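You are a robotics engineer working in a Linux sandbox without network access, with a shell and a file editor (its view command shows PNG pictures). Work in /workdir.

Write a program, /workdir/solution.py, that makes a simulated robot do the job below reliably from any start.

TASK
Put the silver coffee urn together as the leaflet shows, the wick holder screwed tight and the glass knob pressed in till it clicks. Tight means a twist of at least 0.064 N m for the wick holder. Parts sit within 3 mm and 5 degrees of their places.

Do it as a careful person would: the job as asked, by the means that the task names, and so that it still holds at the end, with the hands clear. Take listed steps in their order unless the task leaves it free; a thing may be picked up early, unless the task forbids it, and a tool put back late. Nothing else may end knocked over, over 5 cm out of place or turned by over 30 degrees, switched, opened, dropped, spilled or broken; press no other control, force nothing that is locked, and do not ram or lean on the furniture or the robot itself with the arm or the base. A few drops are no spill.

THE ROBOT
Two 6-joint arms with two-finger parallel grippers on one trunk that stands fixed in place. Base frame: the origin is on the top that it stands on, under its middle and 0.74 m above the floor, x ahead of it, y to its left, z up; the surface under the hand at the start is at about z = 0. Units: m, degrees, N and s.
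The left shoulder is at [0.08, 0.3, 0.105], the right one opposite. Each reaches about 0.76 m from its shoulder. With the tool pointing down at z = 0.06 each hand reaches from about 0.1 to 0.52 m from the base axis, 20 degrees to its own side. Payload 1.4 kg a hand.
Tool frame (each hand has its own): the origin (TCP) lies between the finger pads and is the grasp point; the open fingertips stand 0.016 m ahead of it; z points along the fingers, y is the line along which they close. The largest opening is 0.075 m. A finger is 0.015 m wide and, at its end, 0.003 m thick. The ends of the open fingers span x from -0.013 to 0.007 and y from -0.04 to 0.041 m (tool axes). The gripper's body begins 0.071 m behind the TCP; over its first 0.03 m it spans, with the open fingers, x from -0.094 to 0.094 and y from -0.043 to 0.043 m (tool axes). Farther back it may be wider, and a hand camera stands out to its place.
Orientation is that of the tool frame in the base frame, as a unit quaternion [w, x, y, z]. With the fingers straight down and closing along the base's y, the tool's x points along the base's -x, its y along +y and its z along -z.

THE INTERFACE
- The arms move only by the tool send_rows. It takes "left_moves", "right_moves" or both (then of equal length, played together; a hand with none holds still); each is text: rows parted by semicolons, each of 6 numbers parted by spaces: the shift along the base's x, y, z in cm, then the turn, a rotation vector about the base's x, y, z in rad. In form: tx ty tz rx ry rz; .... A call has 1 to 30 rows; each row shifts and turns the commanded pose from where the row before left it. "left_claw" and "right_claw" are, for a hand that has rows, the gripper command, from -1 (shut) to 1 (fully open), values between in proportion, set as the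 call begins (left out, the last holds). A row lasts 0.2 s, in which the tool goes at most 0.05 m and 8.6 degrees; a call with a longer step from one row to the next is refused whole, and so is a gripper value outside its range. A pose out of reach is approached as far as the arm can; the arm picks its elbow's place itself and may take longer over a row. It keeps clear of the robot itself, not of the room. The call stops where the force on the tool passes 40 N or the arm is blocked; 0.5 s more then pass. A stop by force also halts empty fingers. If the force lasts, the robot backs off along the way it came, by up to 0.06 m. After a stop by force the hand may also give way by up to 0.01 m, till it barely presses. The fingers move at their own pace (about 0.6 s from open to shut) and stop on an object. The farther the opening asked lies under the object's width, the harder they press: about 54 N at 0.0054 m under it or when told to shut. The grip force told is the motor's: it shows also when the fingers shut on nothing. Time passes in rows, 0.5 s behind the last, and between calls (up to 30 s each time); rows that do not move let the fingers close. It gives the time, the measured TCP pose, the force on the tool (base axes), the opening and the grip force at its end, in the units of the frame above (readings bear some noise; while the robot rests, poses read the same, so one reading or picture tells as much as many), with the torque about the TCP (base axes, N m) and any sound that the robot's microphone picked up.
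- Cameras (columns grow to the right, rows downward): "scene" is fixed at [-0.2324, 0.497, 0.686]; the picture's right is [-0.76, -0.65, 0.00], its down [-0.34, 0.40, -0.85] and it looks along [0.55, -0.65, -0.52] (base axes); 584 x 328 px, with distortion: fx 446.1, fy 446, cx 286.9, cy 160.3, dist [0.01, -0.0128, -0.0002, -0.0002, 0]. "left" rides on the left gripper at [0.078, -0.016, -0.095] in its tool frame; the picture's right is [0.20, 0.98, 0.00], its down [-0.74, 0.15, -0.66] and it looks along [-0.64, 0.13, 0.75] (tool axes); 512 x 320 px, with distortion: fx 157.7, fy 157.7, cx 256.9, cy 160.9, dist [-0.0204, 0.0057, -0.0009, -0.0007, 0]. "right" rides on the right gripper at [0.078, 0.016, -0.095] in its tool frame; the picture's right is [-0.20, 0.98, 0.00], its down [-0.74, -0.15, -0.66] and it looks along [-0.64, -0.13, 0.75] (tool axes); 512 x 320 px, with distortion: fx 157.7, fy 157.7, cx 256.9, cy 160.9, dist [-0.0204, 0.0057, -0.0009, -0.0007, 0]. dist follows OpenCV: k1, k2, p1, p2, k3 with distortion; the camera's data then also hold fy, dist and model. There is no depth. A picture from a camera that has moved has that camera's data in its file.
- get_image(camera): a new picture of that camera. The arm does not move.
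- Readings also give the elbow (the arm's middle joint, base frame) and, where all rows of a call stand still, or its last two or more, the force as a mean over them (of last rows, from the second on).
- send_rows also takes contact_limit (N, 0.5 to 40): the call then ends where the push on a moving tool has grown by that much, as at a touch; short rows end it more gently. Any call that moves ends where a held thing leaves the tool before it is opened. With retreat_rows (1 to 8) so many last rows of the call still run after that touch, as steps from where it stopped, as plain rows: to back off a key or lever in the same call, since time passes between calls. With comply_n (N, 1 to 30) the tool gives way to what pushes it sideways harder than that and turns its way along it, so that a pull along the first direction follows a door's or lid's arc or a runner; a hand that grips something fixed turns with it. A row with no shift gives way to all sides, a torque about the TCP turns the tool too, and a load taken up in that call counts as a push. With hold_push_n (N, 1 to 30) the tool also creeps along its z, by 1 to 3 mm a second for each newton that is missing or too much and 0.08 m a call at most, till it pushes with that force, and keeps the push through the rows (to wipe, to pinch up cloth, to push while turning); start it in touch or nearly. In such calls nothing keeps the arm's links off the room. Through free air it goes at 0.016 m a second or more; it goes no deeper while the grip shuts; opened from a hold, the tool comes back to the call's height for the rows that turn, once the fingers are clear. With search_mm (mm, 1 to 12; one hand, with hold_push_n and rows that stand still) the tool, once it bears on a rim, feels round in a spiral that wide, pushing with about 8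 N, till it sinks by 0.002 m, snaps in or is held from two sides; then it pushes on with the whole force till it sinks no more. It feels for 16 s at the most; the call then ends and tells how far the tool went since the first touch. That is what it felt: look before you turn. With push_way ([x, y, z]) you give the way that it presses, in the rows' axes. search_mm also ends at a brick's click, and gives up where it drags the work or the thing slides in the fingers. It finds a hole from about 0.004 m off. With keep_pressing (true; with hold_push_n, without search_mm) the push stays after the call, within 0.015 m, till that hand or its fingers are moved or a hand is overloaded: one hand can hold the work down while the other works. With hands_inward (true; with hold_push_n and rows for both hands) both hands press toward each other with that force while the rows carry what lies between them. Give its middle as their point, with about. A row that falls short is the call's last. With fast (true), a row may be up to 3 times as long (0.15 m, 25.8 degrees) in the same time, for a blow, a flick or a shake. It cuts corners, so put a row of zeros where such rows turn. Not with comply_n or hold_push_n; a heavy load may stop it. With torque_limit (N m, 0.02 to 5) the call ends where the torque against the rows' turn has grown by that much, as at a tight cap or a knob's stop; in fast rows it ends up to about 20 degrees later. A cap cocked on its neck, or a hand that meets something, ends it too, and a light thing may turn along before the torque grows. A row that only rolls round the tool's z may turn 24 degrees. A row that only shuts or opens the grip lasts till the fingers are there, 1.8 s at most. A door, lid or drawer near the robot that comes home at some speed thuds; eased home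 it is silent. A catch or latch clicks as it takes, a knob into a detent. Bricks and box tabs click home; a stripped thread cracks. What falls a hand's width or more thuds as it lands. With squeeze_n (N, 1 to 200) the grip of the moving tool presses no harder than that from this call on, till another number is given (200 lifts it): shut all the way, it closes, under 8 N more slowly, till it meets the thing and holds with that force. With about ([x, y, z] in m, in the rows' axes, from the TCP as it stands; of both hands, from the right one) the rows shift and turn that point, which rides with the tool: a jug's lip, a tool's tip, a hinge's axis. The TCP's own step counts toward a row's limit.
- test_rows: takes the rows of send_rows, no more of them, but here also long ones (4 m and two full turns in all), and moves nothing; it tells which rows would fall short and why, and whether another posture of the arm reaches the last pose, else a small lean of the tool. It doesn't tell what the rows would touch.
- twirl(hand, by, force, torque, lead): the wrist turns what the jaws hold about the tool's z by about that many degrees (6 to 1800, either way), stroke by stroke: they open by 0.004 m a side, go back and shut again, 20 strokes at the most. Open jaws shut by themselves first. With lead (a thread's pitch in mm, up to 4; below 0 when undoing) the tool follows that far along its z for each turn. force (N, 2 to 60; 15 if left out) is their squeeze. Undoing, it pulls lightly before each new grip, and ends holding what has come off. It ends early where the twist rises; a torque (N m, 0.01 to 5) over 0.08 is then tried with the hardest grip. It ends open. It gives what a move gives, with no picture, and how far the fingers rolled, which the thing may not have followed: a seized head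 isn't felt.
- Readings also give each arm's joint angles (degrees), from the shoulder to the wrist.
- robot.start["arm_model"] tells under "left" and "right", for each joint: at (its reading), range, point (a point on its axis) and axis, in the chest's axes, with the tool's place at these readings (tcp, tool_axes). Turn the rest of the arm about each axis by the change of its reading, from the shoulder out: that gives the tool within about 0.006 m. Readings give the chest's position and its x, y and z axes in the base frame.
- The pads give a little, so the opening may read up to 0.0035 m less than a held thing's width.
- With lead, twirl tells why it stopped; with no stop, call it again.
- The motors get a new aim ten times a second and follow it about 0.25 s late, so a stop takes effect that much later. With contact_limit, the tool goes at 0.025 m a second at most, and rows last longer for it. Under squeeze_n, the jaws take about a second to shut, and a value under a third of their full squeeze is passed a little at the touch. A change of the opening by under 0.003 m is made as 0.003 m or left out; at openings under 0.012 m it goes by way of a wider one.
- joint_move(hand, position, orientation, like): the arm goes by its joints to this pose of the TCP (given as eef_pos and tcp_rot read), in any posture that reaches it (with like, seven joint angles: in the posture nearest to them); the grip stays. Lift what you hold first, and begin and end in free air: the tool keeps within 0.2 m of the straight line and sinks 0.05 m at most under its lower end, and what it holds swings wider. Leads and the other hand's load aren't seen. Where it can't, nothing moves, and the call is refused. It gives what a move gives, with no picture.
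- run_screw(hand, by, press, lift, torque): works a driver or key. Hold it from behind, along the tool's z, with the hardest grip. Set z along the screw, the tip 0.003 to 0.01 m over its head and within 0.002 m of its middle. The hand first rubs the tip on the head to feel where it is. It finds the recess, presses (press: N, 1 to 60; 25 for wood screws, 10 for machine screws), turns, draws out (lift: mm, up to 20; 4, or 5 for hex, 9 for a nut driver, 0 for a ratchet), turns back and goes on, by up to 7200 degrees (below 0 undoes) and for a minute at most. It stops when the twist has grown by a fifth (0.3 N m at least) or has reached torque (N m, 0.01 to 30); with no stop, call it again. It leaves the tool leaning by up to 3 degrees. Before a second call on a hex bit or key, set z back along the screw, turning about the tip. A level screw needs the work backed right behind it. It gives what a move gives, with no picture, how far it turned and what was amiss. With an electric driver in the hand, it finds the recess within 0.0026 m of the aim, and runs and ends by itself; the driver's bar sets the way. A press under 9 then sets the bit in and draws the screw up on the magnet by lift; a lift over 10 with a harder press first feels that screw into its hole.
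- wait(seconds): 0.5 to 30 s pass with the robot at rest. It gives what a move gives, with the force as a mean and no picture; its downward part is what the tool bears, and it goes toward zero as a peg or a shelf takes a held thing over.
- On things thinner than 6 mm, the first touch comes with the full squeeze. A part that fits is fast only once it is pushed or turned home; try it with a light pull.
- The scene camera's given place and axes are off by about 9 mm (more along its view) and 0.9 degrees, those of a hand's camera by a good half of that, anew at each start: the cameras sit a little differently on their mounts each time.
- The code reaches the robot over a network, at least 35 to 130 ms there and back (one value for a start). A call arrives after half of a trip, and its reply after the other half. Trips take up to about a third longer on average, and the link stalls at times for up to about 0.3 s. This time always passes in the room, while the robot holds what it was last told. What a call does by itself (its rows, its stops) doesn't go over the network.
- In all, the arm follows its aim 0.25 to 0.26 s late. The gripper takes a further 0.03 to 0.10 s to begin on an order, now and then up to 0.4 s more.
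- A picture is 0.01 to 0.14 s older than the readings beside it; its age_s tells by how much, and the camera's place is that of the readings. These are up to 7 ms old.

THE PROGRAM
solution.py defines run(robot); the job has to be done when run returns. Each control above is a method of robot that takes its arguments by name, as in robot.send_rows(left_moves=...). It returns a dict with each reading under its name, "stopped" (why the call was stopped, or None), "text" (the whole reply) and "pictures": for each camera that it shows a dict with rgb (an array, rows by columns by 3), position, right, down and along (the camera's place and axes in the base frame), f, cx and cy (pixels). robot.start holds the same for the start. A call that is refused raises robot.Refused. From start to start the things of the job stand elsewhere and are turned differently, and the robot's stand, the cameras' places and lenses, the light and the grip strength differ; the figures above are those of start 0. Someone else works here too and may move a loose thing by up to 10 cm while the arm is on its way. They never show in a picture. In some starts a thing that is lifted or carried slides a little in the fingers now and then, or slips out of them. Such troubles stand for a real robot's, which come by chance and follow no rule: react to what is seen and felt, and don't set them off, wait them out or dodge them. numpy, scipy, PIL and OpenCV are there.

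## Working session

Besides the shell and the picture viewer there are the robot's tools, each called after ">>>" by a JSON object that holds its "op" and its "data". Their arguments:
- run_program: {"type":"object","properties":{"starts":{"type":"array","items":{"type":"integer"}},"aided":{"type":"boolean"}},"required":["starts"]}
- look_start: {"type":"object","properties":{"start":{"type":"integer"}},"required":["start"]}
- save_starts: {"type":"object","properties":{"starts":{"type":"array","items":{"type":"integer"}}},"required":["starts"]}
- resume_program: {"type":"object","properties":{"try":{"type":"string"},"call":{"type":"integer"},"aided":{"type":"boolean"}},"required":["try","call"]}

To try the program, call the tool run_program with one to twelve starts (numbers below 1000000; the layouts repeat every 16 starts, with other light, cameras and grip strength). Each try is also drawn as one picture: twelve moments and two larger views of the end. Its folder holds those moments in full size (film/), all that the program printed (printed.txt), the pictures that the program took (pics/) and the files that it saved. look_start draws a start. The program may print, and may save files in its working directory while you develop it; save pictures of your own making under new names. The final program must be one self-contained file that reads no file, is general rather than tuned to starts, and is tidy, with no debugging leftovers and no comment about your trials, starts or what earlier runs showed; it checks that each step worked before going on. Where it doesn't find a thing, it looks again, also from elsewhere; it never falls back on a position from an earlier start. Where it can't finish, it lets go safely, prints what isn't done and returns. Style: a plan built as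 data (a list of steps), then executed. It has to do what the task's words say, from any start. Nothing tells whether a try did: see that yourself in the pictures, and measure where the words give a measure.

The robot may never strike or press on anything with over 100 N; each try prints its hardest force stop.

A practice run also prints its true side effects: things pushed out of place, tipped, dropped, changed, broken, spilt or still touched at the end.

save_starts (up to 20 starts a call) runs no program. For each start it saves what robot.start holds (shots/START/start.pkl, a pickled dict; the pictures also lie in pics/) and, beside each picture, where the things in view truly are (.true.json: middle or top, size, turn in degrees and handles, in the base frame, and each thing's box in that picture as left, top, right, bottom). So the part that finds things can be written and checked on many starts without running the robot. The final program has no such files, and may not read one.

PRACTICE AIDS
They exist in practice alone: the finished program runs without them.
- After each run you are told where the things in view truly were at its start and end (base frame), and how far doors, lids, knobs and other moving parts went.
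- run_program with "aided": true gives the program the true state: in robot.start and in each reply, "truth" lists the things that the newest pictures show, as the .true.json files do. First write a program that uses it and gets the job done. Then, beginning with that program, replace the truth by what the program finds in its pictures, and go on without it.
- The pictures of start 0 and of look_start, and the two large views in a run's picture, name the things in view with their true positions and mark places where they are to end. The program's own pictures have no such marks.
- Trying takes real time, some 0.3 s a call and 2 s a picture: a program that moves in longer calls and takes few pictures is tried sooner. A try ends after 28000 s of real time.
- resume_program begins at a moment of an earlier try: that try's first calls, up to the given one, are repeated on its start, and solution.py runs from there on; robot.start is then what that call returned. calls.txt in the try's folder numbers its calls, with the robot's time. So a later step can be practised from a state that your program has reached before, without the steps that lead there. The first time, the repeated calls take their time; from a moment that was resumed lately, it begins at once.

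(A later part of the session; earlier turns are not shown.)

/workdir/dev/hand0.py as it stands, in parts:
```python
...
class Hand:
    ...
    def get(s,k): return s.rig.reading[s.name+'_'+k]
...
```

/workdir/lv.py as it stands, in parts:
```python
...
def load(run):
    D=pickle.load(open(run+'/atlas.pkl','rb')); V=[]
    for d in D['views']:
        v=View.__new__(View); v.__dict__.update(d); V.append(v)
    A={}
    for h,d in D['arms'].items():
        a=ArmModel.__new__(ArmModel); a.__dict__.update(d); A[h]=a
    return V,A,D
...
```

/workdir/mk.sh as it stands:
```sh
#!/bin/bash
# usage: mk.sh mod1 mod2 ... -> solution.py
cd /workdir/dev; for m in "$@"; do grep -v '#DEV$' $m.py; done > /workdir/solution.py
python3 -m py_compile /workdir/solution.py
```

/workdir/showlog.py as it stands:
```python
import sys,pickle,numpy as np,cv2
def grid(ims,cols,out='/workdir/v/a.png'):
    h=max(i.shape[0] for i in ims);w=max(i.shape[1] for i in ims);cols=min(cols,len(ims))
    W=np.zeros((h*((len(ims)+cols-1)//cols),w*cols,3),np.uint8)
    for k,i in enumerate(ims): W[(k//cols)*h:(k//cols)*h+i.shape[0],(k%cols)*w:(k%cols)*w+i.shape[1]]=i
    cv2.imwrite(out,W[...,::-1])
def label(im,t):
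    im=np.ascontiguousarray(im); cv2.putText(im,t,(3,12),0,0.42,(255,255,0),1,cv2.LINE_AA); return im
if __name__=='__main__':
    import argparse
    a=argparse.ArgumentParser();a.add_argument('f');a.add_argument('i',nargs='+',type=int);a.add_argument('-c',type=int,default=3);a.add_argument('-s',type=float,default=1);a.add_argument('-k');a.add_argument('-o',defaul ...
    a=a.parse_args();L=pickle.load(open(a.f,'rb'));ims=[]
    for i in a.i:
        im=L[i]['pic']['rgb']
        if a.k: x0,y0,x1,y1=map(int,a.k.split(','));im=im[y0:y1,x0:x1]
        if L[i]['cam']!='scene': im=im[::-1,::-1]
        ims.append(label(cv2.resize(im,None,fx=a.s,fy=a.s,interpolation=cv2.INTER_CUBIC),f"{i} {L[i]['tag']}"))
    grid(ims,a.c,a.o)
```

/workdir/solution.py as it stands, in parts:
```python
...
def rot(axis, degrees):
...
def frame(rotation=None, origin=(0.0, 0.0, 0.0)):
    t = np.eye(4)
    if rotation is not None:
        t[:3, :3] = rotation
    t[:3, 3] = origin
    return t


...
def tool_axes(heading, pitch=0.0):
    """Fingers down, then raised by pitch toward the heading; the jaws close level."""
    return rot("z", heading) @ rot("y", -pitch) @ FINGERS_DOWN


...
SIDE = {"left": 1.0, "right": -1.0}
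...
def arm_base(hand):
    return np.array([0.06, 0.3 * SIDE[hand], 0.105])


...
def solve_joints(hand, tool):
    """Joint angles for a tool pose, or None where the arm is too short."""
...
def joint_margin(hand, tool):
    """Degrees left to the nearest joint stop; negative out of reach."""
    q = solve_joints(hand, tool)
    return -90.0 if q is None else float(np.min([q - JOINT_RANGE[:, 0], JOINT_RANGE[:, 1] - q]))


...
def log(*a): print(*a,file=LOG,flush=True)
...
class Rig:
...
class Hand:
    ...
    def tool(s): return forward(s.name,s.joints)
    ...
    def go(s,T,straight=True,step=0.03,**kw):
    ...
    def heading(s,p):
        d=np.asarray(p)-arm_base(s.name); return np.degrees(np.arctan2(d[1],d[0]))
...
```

View /workdir/v/a.png

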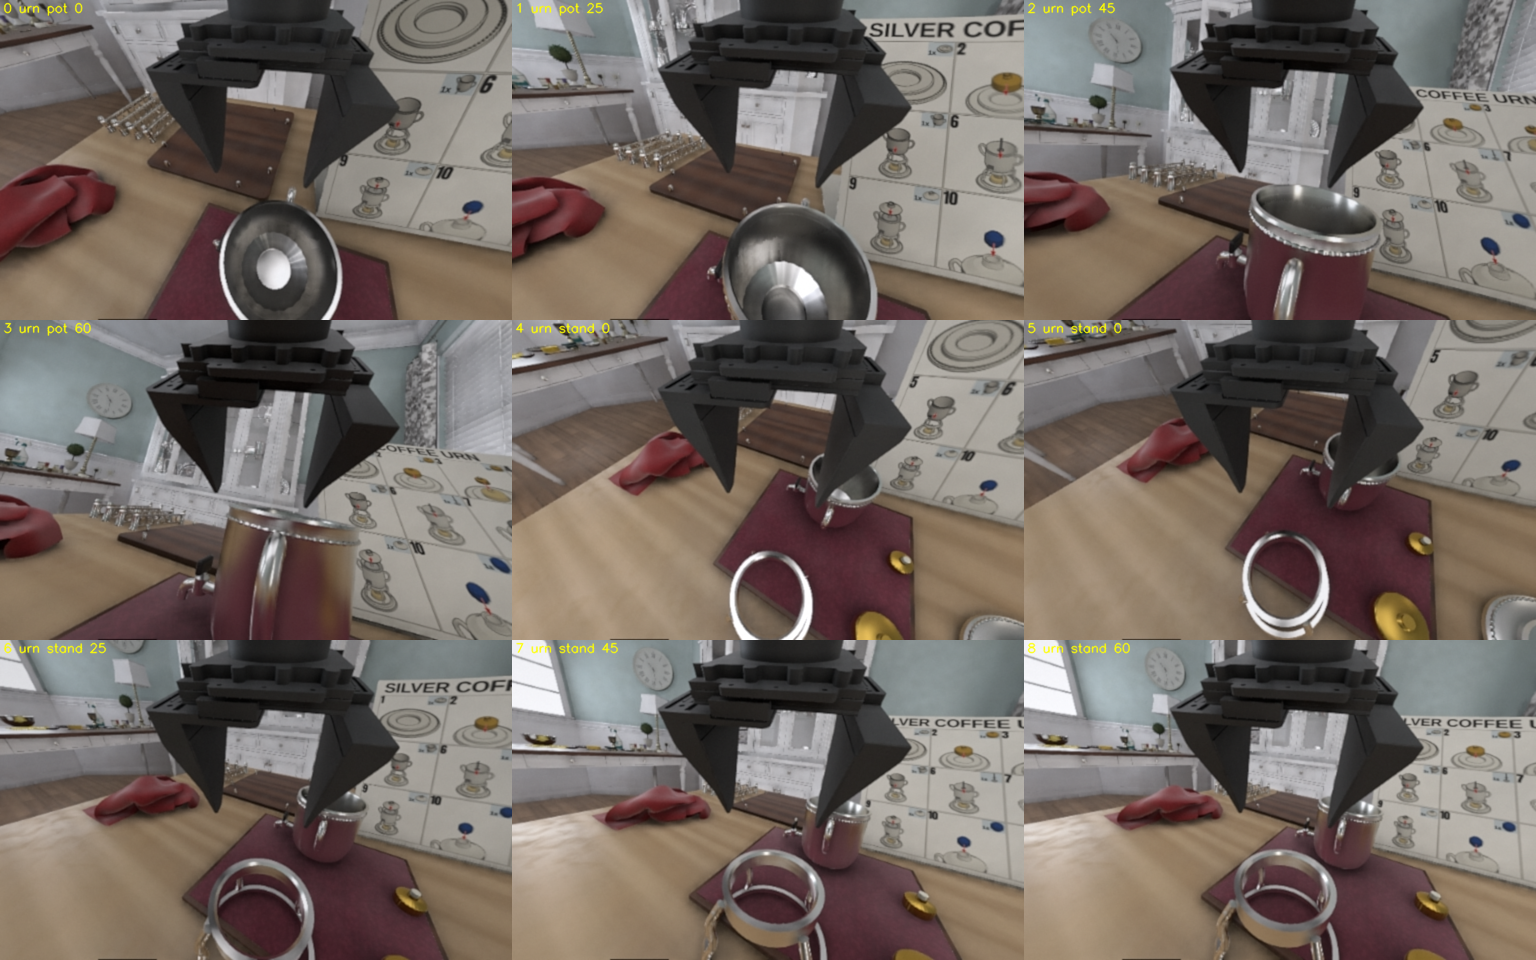

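View /workdir/v/b.png

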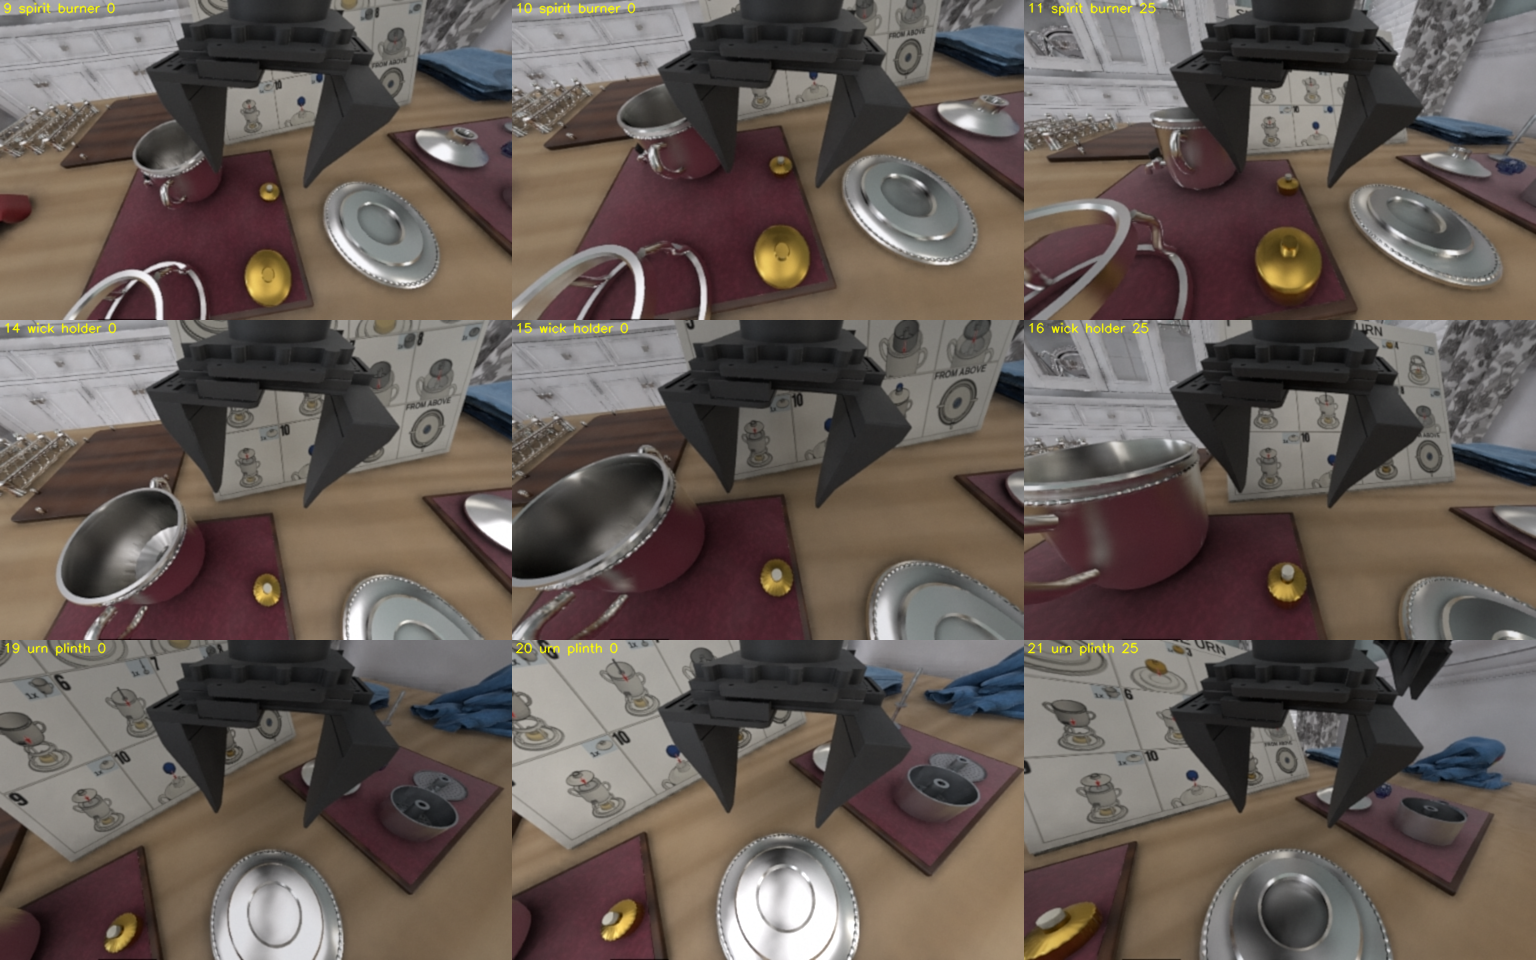

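View /workdir/v/c.png

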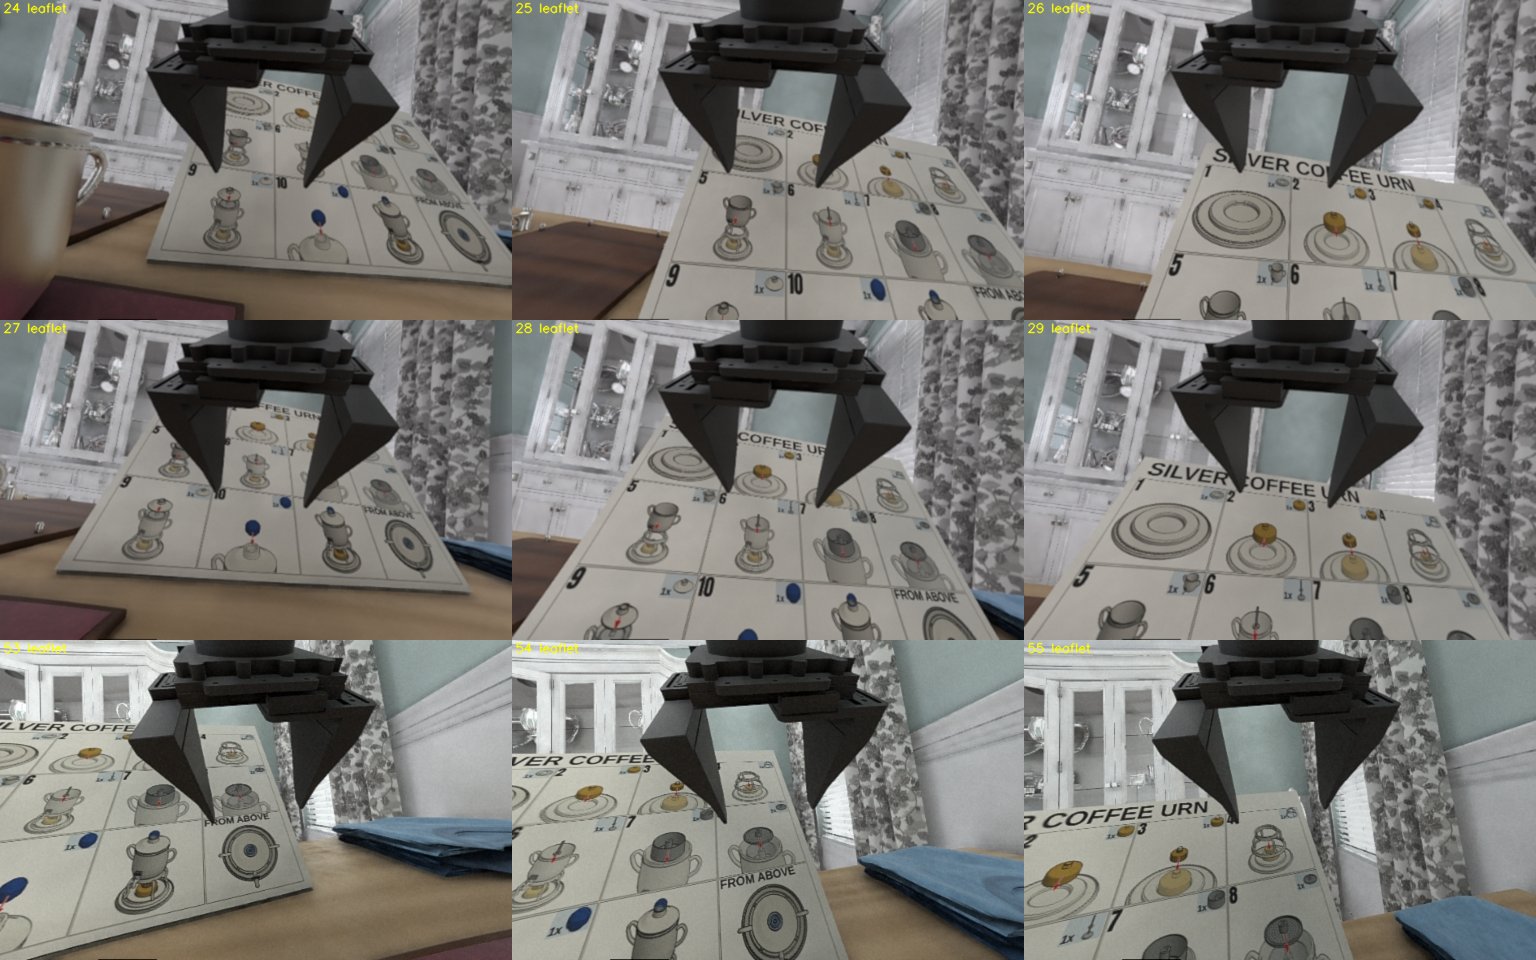

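```bash
cd /workdir && cat > t5.py <<'E'
import pickle,json,numpy as np
for s in range(16):
    st=pickle.load(open(f'shots/{s}/start.pkl','rb'))
    T={}
    for c in ('scene','left','right'):
        for t in json.load(open(f'shots/{s}/pics/000_{c}.true.json'))['things']: T[t['name']]=t
    g=lambda n: ' '.join('%.2f'%v for v in T[n]['centre'][:2]) if n in T else '  -  '
    print(s,np.round(st['left_eef_pos'],2),np.round(st['right_eef_pos'],2),'|',' | '.join(n.split()[-1][:4]+' '+g(n) for n in ['urn plinth','spirit burner','wick holder','urn stand','urn pot','pump stem','coffee basket','spreader plate','urn lid','glass knob']),T.get('urn pot',{}).get('yaw'))
E
python3 t5.py; python3 showlog.py runs/003_start3/log.pkl 53 54 -k 150,40,380,200 -s 3.3 -c 2
```

```text
0 [0.4  0.3  0.11] [ 0.09 -0.64  0.13] | plin 0.28 -0.30 | burn 0.35 -0.18 | hold 0.29 -0.20 | stan 0.23 -0.04 | pot 0.34 -0.06 | stem 0.32 -0.66 | bask 0.21 -0.43 | plat 0.20 -0.57 | lid 0.35 -0.48 | knob 0.29 -0.57 -172.0
1 [0.4  0.3  0.12] [ 0.4  -0.3   0.12] | plin 0.33 0.09 | burn 0.23 0.26 | hold 0.38 0.24 | stan 0.19 0.44 | pot 0.36 0.34 | stem 0.40 -0.17 | bask 0.26 -0.05 | plat 0.30 -0.25 | lid 0.35 -0.09 | knob 0.20 -0.24 -180.0
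2 [0.4  0.3  0.12] [ 0.39 -0.3   0.12] | plin 0.22 0.04 | burn 0.23 0.21 | hold 0.22 0.28 | stan 0.19 0.37 | pot 0.35 0.29 | stem 0.36 -0.22 | bask 0.34 -0.30 | plat 0.24 -0.22 | lid 0.34 -0.12 | knob 0.25 -0.29 180.0
3 [0.4  0.3  0.12] [ 0.4  -0.3   0.12] | plin 0.26 0.09 | burn 0.23 0.23 | hold 0.32 0.22 | stan 0.21 0.34 | pot 0.36 0.34 | stem 0.37 -0.23 | bask 0.25 -0.10 | plat 0.25 -0.20 | lid 0.35 -0.09 | knob 0.33 -0.16 -180.0
4 [0.4  0.3  0.13] [ 0.4  -0.3   0.13] | plin 0.27 0.09 | burn   -   | hold 0.23 0.27 | stan 0.19 0.41 | pot 0.36 0.34 | stem 0.40 -0.18 | bask 0.26 -0.04 | plat 0.21 -0.23 | lid 0.35 -0.09 | knob 0.28 -0.19 -180.0
5 [0.4  0.3  0.12] [ 0.4  -0.3   0.12] | plin 0.24 0.08 | burn 0.19 0.22 | hold 0.37 0.24 | stan 0.20 0.39 | pot 0.35 0.34 | stem 0.38 -0.19 | bask 0.24 -0.08 | plat 0.19 -0.16 | lid 0.35 -0.09 | knob   -   -178.0
6 [0.4  0.3  0.12] [ 0.4  -0.3   0.12] | plin 0.29 0.09 | burn 0.22 0.22 | hold 0.31 0.23 | stan 0.25 0.37 | pot 0.36 0.33 | stem 0.33 -0.22 | bask 0.25 -0.04 | plat 0.23 -0.23 | lid 0.35 -0.09 | knob 0.43 -0.18 -179.0
7 [0.4  0.3  0.12] [ 0.4  -0.3   0.12] | plin 0.32 0.09 | burn 0.19 0.21 | hold 0.36 0.23 | stan 0.26 0.37 | pot 0.36 0.34 | stem 0.36 -0.17 | bask 0.24 -0.05 | plat 0.20 -0.16 | lid 0.34 -0.07 | knob 0.30 -0.21 -180.0
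8 [0.4  0.3  0.12] [ 0.4  -0.3   0.12] | plin 0.22 0.09 | burn 0.26 0.24 | hold 0.37 0.21 | stan 0.19 0.40 | pot 0.35 0.34 | stem 0.20 -0.23 | bask 0.20 -0.06 | plat 0.37 -0.23 | lid 0.33 -0.07 | knob 0.24 -0.14 -179.0
9 [0.4  0.3  0.12] [ 0.4  -0.3   0.12] | plin 0.22 0.09 | burn 0.25 0.28 | hold 0.31 0.21 | stan 0.19 0.43 | pot 0.36 0.34 | stem 0.33 -0.18 | bask 0.19 -0.06 | plat 0.34 -0.26 | lid 0.35 -0.09 | knob 0.26 -0.26 -180.0
10 [0.4  0.3  0.12] [ 0.09 -0.64  0.13] | plin 0.22 -0.34 | burn 0.20 -0.15 | hold 0.33 -0.16 | stan 0.22 -0.05 | pot 0.33 -0.07 | stem 0.37 -0.65 | bask 0.23 -0.48 | plat 0.24 -0.57 | lid 0.35 -0.49 | knob 0.24 -0.65 -173.0
11 [0.4  0.3  0.12] [ 0.4  -0.3   0.12] | plin 0.22 0.02 | burn 0.21 0.20 | hold 0.29 0.15 | stan 0.19 0.37 | pot 0.36 0.29 | stem 0.38 -0.28 | bask 0.25 -0.13 | plat 0.22 -0.24 | lid 0.35 -0.14 | knob 0.32 -0.26 -180.0
12 [0.4  0.3  0.12] [ 0.4  -0.3   0.12] | plin 0.23 0.08 | burn   -   | hold 0.29 0.23 | stan 0.21 0.39 | pot 0.33 0.38 | stem 0.37 -0.23 | bask 0.24 -0.07 | plat 0.20 -0.17 | lid 0.35 -0.13 | knob 0.13 -0.23 -167.0
13 [0.4  0.3  0.12] [ 0.4  -0.3   0.12] | plin 0.27 0.09 | burn 0.15 0.23 | hold 0.30 0.24 | stan 0.20 0.37 | pot 0.31 0.34 | stem 0.17 -0.13 | bask 0.16 -0.05 | plat 0.14 -0.22 | lid 0.28 -0.15 | knob   -   -180.0
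14 [0.4  0.3  0.12] [ 0.4  -0.3   0.12] | plin 0.27 0.10 | burn 0.20 0.21 | hold 0.34 0.21 | stan 0.20 0.36 | pot 0.35 0.34 | stem   -   | bask 0.19 -0.04 | plat 0.24 -0.17 | lid 0.33 -0.06 | knob 0.31 -0.17 179.0
15 [0.4  0.3  0.12] [ 0.4  -0.3   0.12] | plin 0.27 0.09 | burn 0.22 0.22 | hold 0.32 0.23 | stan 0.23 0.36 | pot 0.34 0.32 | stem 0.30 -0.23 | bask 0.23 -0.09 | plat 0.21 -0.23 | lid 0.35 -0.09 | knob 0.40 -0.17 177.0
```

View /workdir/v/a.png

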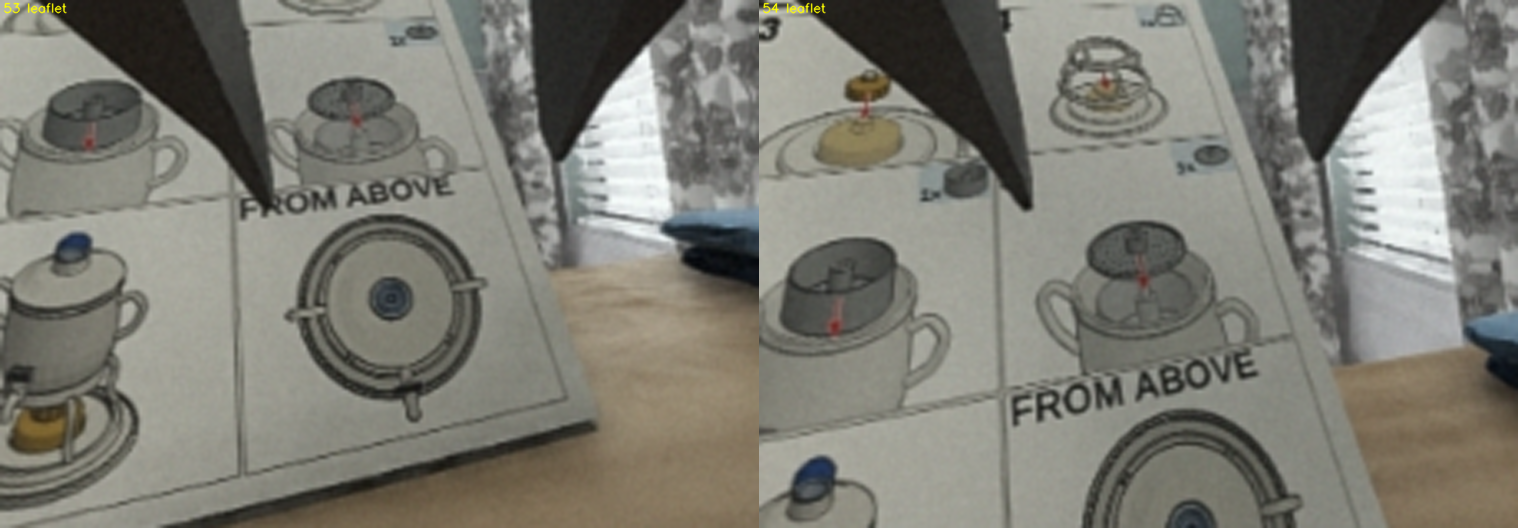

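```bash
cd /workdir
cat > dev/e5.py <<'E'
SWEEP=[(0,0.30,0.155,0,6,0),(-20,0.29,0.16,20,8,0),(-25,0.20,0.165,10,3,0),(0,0.18,0.165,0,3,0),(25,0.18,0.165,0,3,0),(50,0.19,0.165,-5,3,0),(55,0.29,0.16,-15,8,0),(28,0.30,0.16,0,8,0),
(28,0.30,0.20,-25,25,0),(50,0.32,0.22,-45,35,10),(55,0.26,0.26,-35,42,-20),(30,0.24,0.28,-10,42,-25),(5,0.23,0.25,25,35,-10),(-15,0.26,0.22,40,35,15),(-5,0.32,0.2,25,50,30),(10,0.31,0.28,0,55,10),(35,0.34,0.2,-15,55,-15),(20,0.26,0.18,10,25,20)]
def polar(s,az,r,z,turn=0,pitch=0,roll=0):
    k=-SIDE[s.name]; p=arm_base(s.name)+rot('z',az*k)@[r,0,0]; p[2]=z
    return frame(tool_axes((az+turn)*k,pitch)@rot('z',roll*k),p)
def run(robot):
    rig=Rig(robot); REC=[]
    for n in SIDE:
        h=rig.hands[n]
        T=h.tool.copy(); T[2,3]=0.14; h.go(T@frame(rot('y',-4)),straight=False,width=0.0) if joint_margin(n,T@frame(rot('y',-4)))>0 else None
        h.go(polar(h,-SIDE[n]*h.heading(T[:3,3]),0.28,0.16,0,6),straight=False,width=0.075)
        for p in SWEEP:
            r=h.go(polar(h,*p),straight=False)
            if 'leant' in r['text']: log('LEANT',n,p)
            g=robot.get_image(camera=n)
            REC.append(dict(hand=n,pic=g['pictures'][n],truth=g.get('truth'),motors=h.motors.copy(),flank=h.flank.copy(),width=h.get('grip_width'),tag=str(p),other={k:a.motors.copy() for k,a in rig.hands.items()}))
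        h.go(polar(h,-20,0.2,0.17,0,5),straight=False)
    pickle.dump(dict(start={k:v for k,v in robot.start.items()},rec=REC),open('rec.pkl','wb'))
E
./mk.sh head kin atlas hand0 e5 && python3 - <<'E'
import solution as S,numpy as np
class H: name='left'
for p in S.SWEEP: print(p,round(S.joint_margin('left',S.polar(H,*p)),1),S.solve_joints('left',S.polar(H,*p)).round(0))
E
```

```text
(0, 0.3, 0.155, 0, 6, 0) 10.0 [ 0. 11. 85. 78. -0.  0.]
(-20, 0.29, 0.16, 20, 8, 0) 10.9 [ 19.   7.  89.  77.  -3. -19.]
(-25, 0.2, 0.165, 10, 3, 0) 5.4 [ 24.  -8. 103.  83.  -0.  -8.]
(0, 0.18, 0.165, 0, 3, 0) 4.6 [  0. -12. 106.  83.  -0.   0.]
(25, 0.18, 0.165, 0, 3, 0) 4.6 [-25. -12. 106.  83.  -0.  -0.]
(50, 0.19, 0.165, -5, 3, 0) 5.0 [-49. -10. 104.  83.   0.   4.]
(55, 0.29, 0.16, -15, 8, 0) 11.1 [-54.   7.  89.  77.   2.  14.]
(28, 0.3, 0.16, 0, 8, 0) 11.0 [-28.   9.  86.  77.  -0.  -0.]
(28, 0.3, 0.2, -25, 25, 0) 18.2 [-31.  -4.  92.  70.  11.  25.]
(50, 0.32, 0.22, -45, 35, 10) 16.1 [-58.  -3.  88.  72.  27.  57.]
(55, 0.26, 0.26, -35, 42, -20) 13.9 [-71. -15.  92.  74.  31.  23.]
(30, 0.24, 0.28, -10, 42, -25) 17.5 [-41. -25.  94.  70.  14.  -9.]
(5, 0.23, 0.25, 25, 35, -10) 12.6 [  1. -23.  97.  75. -17. -36.]
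(-15, 0.26, 0.22, 40, 35, 15) 14.9 [ 27. -13.  97.  73. -27. -32.]
(-5, 0.32, 0.2, 25, 50, 30) 46.7 [ 20. -17. 113.  41. -30.   2.]
(10, 0.31, 0.28, 0, 55, 10) 41.3 [ -8. -25. 103.  47.  -2.   9.]
(35, 0.34, 0.2, -15, 55, -15) 56.1 [-45. -20. 119.  29.  20.  -0.]
(20, 0.26, 0.18, 10, 25, 20) 23.4 [-15. -14. 106.  65.  -6.   6.]
```

>>> {"op": "run_program", "data": {"starts": [16,21,22,28], "aided": true}}

```text
start 16: the program ran to its end; ended at 109 s after 78 calls; force stops 0; side effects: none; picture: runs/007_start16/film.png
truly, at the start (base frame, m): urn plinth middle [0.275, -0.305, 0.007], turned -84.0 degrees; spirit burner middle [0.354, -0.181, 0.023], turned 178.0 degrees; urn stand middle [0.229, -0.038, 0.039], turned -82.0 degrees; urn pot middle [0.338, -0.06, 0.052], turned -172.0 degrees; pump stem middle [0.317, -0.656, 0.053], turned 57.0 degrees; coffee basket middle [0.206, -0.429, 0.024], turned -108.0 degrees; spreader plate middle [0.196, -0.568, 0.014], turned -47.0 degrees; urn lid middle [0.355, -0.485, 0.025], turned -90.0 degrees; wick holder middle [0.286, -0.202, 0.019], turned -72.0 degrees; glass knob middle [0.291, -0.571, 0.022], turned 28.0 degrees; red napkin middle [0.315, 0.264, 0.022], its own corners [[0.302, 0.245, 0.001], [0.382, 0.198, 0.009], [0.361, 0.274, 0.041], [0.213, 0.362, 0.001]], 22% lying open; gallery rail middle [0.57, 0.316, 0.021], turned 0.0 degrees; gallery rail middle [0.57, 0.273, 0.021], turned 0.0 degrees; gallery rail middle [0.57, 0.359, 0.021], turned 0.0 degrees; gallery rail middle [0.57, 0.23, 0.021], turned 0.0 degrees; basket board middle [0.305, -0.545, 0.004], turned -90.0 degrees
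truly, at the end (base frame, m): urn plinth middle [0.275, -0.305, 0.007], turned -84.0 degrees; spirit burner middle [0.354, -0.181, 0.023], turned 178.0 degrees; urn stand middle [0.229, -0.038, 0.039], turned -82.0 degrees; urn pot middle [0.338, -0.06, 0.052], turned -172.0 degrees; pump stem middle [0.317, -0.656, 0.053], turned 57.0 degrees; coffee basket middle [0.206, -0.429, 0.024], turned -108.0 degrees; spreader plate middle [0.196, -0.568, 0.014], turned -47.0 degrees; urn lid middle [0.355, -0.485, 0.025], turned -90.0 degrees; wick holder middle [0.286, -0.202, 0.019], turned -72.0 degrees; glass knob middle [0.291, -0.571, 0.022], turned 28.0 degrees; red napkin middle [0.315, 0.264, 0.022], its own corners [[0.302, 0.245, 0.001], [0.382, 0.198, 0.009], [0.361, 0.274, 0.041], [0.213, 0.362, 0.001]], 22% lying open; basket board middle [0.305, -0.545, 0.004], turned -90.0 degrees; pot board middle [0.286, -0.088, 0.004], turned -82.0 degrees; urn leaflet middle [0.582, -0.316, 0.133], turned -91.0 degrees; gallery rail middle [0.57, 0.359, 0.021], turned 0.0 degrees; gallery rail middle [0.57, 0.316, 0.021], turned 0.0 degrees

start 21: the program ran to its end; ended at 95 s after 78 calls; force stops 0; side effects: none; picture: runs/007_start21/film.png
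truly, at the start (base frame, m): urn plinth middle [0.238, 0.077, 0.007], turned 38.0 degrees; urn stand middle [0.201, 0.385, 0.039], turned 110.0 degrees; urn pot middle [0.35, 0.338, 0.052], turned -178.0 degrees; pump stem middle [0.376, -0.194, 0.053], turned -76.0 degrees; coffee basket middle [0.243, -0.078, 0.024], turned -91.0 degrees; spreader plate middle [0.192, -0.164, 0.014], turned -123.0 degrees; urn lid middle [0.353, -0.094, 0.025], turned -91.0 degrees; wick holder middle [0.374, 0.236, 0.019], turned -31.0 degrees; glass knob middle [0.297, -0.217, 0.022], turned 38.0 degrees; pot board middle [0.296, 0.314, 0.004], turned -88.0 degrees; folded t-shirt middle [0.565, -0.36, 0.031], turned 91.0 degrees; basket board middle [0.302, -0.154, 0.004], turned -91.0 degrees; folded t-shirt middle [0.555, -0.364, 0.01], turned 89.0 degrees; sailboat t-shirt middle [0.296, -0.497, 0.032], its own corners (two of the hem, then the upper outer ends) [[0.3, -0.576, 0.001], [0.292, -0.504, 0.001], [0.394, -0.448, 0.001], [0.219, -0.552, 0.001]], the middle of its top edge [0.318, -0.413, 0.005], 21% lying open; napkin holder middle [0.558, 0.47, 0.011], turned -90.0 degrees; urn leaflet middle [0.543, 0.051, 0.133], turned -88.0 degrees
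truly, at the end (base frame, m): urn plinth middle [0.238, 0.077, 0.007], turned 38.0 degrees; spirit burner middle [0.188, 0.22, 0.022], turned 54.0 degrees; urn stand middle [0.201, 0.385, 0.039], turned 110.0 degrees; urn pot middle [0.35, 0.338, 0.052], turned -178.0 degrees; pump stem middle [0.376, -0.194, 0.053], turned -76.0 degrees; coffee basket middle [0.243, -0.078, 0.024], turned -91.0 degrees; spreader plate middle [0.192, -0.164, 0.014], turned -123.0 degrees; urn lid middle [0.353, -0.094, 0.025], turned -91.0 degrees; wick holder middle [0.374, 0.236, 0.019], turned -31.0 degrees; glass knob middle [0.297, -0.217, 0.022], turned 38.0 degrees; pot board middle [0.296, 0.314, 0.004], turned -88.0 degrees; sailboat t-shirt middle [0.296, -0.497, 0.032], its own corners (two of the hem, then the upper outer ends) [[0.3, -0.576, 0.001], [0.292, -0.504, 0.001], [0.394, -0.448, 0.001], [0.219, -0.552, 0.001]], the middle of its top edge [0.318, -0.413, 0.005], 21% lying open; basket board middle [0.302, -0.154, 0.004], turned -91.0 degrees; red napkin middle [0.315, 0.664, 0.022], its own corners [[0.302, 0.645, 0.001], [0.382, 0.598, 0.009], [0.361, 0.674, 0.041], [0.213, 0.762, 0.001]], 22% lying open; folded t-shirt middle [0.565, -0.36, 0.031], turned 91.0 degrees; folded t-shirt middle [0.555, -0.364, 0.01], turned 89.0 degrees

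start 22: the program ran to its end; ended at 97 s after 78 calls; force stops 0; side effects: none; picture: runs/007_start22/film.png
truly, at the start (base frame, m): urn plinth middle [0.286, 0.085, 0.007], turned 18.0 degrees; spirit burner middle [0.224, 0.217, 0.023], turned -178.0 degrees; urn stand middle [0.252, 0.369, 0.039], turned -89.0 degrees; urn pot middle [0.358, 0.334, 0.052], turned -179.0 degrees; pump stem middle [0.329, -0.22, 0.053], turned 47.0 degrees; coffee basket middle [0.248, -0.042, 0.024], turned 97.0 degrees; spreader plate middle [0.228, -0.23, 0.015], turned -154.0 degrees; urn lid middle [0.355, -0.085, 0.025], turned -90.0 degrees; wick holder middle [0.309, 0.234, 0.019], turned -89.0 degrees; glass knob middle [0.43, -0.177, 0.014], turned -91.0 degrees; pot board middle [0.303, 0.312, 0.004], turned -89.0 degrees; folded t-shirt middle [0.565, -0.36, 0.031], turned 91.0 degrees; folded t-shirt middle [0.555, -0.364, 0.01], turned 89.0 degrees; basket board middle [0.305, -0.145, 0.004], turned -90.0 degrees; sailboat t-shirt middle [0.296, -0.497, 0.032], its own corners (two of the hem, then the upper outer ends) [[0.3, -0.576, 0.001], [0.292, -0.504, 0.001], [0.394, -0.448, 0.001], [0.219, -0.552, 0.001]], the middle of its top edge [0.318, -0.413, 0.005], 21% lying open; napkin holder middle [0.558, 0.47, 0.011], turned -90.0 degrees
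truly, at the end (base frame, m): urn plinth middle [0.286, 0.085, 0.007], turned 18.0 degrees; spirit burner middle [0.224, 0.217, 0.023], turned -178.0 degrees; urn stand middle [0.252, 0.369, 0.039], turned -89.0 degrees; urn pot middle [0.358, 0.334, 0.052], turned -179.0 degrees; pump stem middle [0.329, -0.22, 0.053], turned 47.0 degrees; coffee basket middle [0.248, -0.042, 0.024], turned 97.0 degrees; spreader plate middle [0.228, -0.23, 0.015], turned -154.0 degrees; urn lid middle [0.355, -0.085, 0.025], turned -90.0 degrees; wick holder middle [0.309, 0.234, 0.019], turned -89.0 degrees; glass knob middle [0.43, -0.177, 0.014], turned -91.0 degrees; pot board middle [0.303, 0.312, 0.004], turned -89.0 degrees; sailboat t-shirt middle [0.296, -0.497, 0.032], its own corners (two of the hem, then the upper outer ends) [[0.3, -0.576, 0.001], [0.292, -0.504, 0.001], [0.394, -0.448, 0.001], [0.219, -0.552, 0.001]], the middle of its top edge [0.318, -0.413, 0.005], 21% lying open; basket board middle [0.305, -0.145, 0.004], turned -90.0 degrees; red napkin middle [0.315, 0.664, 0.022], its own corners [[0.302, 0.645, 0.001], [0.382, 0.598, 0.009], [0.361, 0.674, 0.041], [0.213, 0.762, 0.001]], 22% lying open; folded t-shirt middle [0.565, -0.36, 0.031], turned 91.0 degrees; folded t-shirt middle [0.555, -0.364, 0.01], turned 89.0 degrees

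start 28: the program ran to its end; ended at 94 s after 78 calls; force stops 0; side effects: none; picture: runs/007_start28/film.png
truly, at the start (base frame, m): urn plinth middle [0.232, 0.083, 0.007], turned -75.0 degrees; spirit burner middle [0.221, 0.216, 0.023], turned -171.0 degrees; urn stand middle [0.214, 0.387, 0.039], turned -77.0 degrees; urn pot middle [0.325, 0.375, 0.052], turned -167.0 degrees; pump stem middle [0.37, -0.23, 0.053], turned -90.0 degrees; coffee basket middle [0.245, -0.07, 0.024], turned -90.0 degrees; spreader plate middle [0.196, -0.174, 0.014], turned -172.0 degrees; urn lid middle [0.349, -0.13, 0.025], turned -180.0 degrees; wick holder middle [0.288, 0.233, 0.019], turned 113.0 degrees; glass knob middle [0.127, -0.226, 0.014], turned -125.0 degrees; pot board middle [0.276, 0.341, 0.004], turned -77.0 degrees; folded t-shirt middle [0.565, -0.36, 0.031], turned 91.0 degrees; folded t-shirt middle [0.555, -0.364, 0.01], turned 89.0 degrees; basket board middle [0.305, -0.145, 0.004], turned -90.0 degrees; sailboat t-shirt middle [0.296, -0.497, 0.032], its own corners (two of the hem, then the upper outer ends) [[0.3, -0.576, 0.001], [0.292, -0.504, 0.001], [0.394, -0.448, 0.001], [0.219, -0.552, 0.001]], the middle of its top edge [0.318, -0.413, 0.005], 21% lying open; napkin holder middle [0.558, 0.47, 0.011], turned -90.0 degrees
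truly, at the end (base frame, m): urn plinth middle [0.232, 0.083, 0.007], turned -75.0 degrees; spirit burner middle [0.221, 0.216, 0.023], turned -171.0 degrees; urn stand middle [0.214, 0.387, 0.039], turned -77.0 degrees; urn pot middle [0.325, 0.375, 0.052], turned -167.0 degrees; pump stem middle [0.37, -0.23, 0.053], turned -90.0 degrees; coffee basket middle [0.245, -0.07, 0.024], turned -90.0 degrees; spreader plate middle [0.196, -0.174, 0.014], turned -172.0 degrees; urn lid middle [0.349, -0.13, 0.025], turned -180.0 degrees; wick holder middle [0.288, 0.233, 0.019], turned 113.0 degrees; glass knob middle [0.127, -0.226, 0.014], turned -125.0 degrees; pot board middle [0.276, 0.341, 0.004], turned -77.0 degrees; sailboat t-shirt middle [0.296, -0.497, 0.032], its own corners (two of the hem, then the upper outer ends) [[0.3, -0.576, 0.001], [0.292, -0.504, 0.001], [0.394, -0.448, 0.001], [0.219, -0.552, 0.001]], the middle of its top edge [0.318, -0.413, 0.005], 21% lying open; basket board middle [0.305, -0.145, 0.004], turned -90.0 degrees; red napkin middle [0.315, 0.664, 0.022], its own corners [[0.302, 0.645, 0.001], [0.382, 0.598, 0.009], [0.361, 0.674, 0.041], [0.213, 0.762, 0.001]], 22% lying open; folded t-shirt middle [0.565, -0.36, 0.031], turned 91.0 degrees; folded t-shirt middle [0.555, -0.364, 0.01], turned 89.0 degrees
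```

```bash
cd /workdir && cat > rv.py <<'E'
import sys,pickle,cv2,numpy as np
from showlog import grid,label
if __name__=='__main__':
    import argparse
    a=argparse.ArgumentParser();a.add_argument('f');a.add_argument('i',nargs='+',type=int);a.add_argument('-c',type=int,default=3);a.add_argument('-s',type=float,default=1);a.add_argument('-k');a.add_argument('-o',default='/workdir/v/a.png')
    a=a.parse_args();L=pickle.load(open(a.f+'/rec.pkl','rb'))['rec'];ims=[]
    for i in a.i:
        im=L[i]['pic']['rgb'][::-1,::-1]
        if a.k: x0,y0,x1,y1=map(int,a.k.split(','));im=im[y0:y1,x0:x1]
        ims.append(label(cv2.resize(im,None,fx=a.s,fy=a.s,interpolation=cv2.INTER_CUBIC if a.s>=1 else cv2.INTER_AREA),f"{i} {L[i]['tag']}"))
    grid(ims,a.c,a.o)
E
cat runs/007_start*/log.txt; python3 rv.py runs/007_start21 $(seq 18 35) -c 4 -s 0.75
```

```text
(no output)
```

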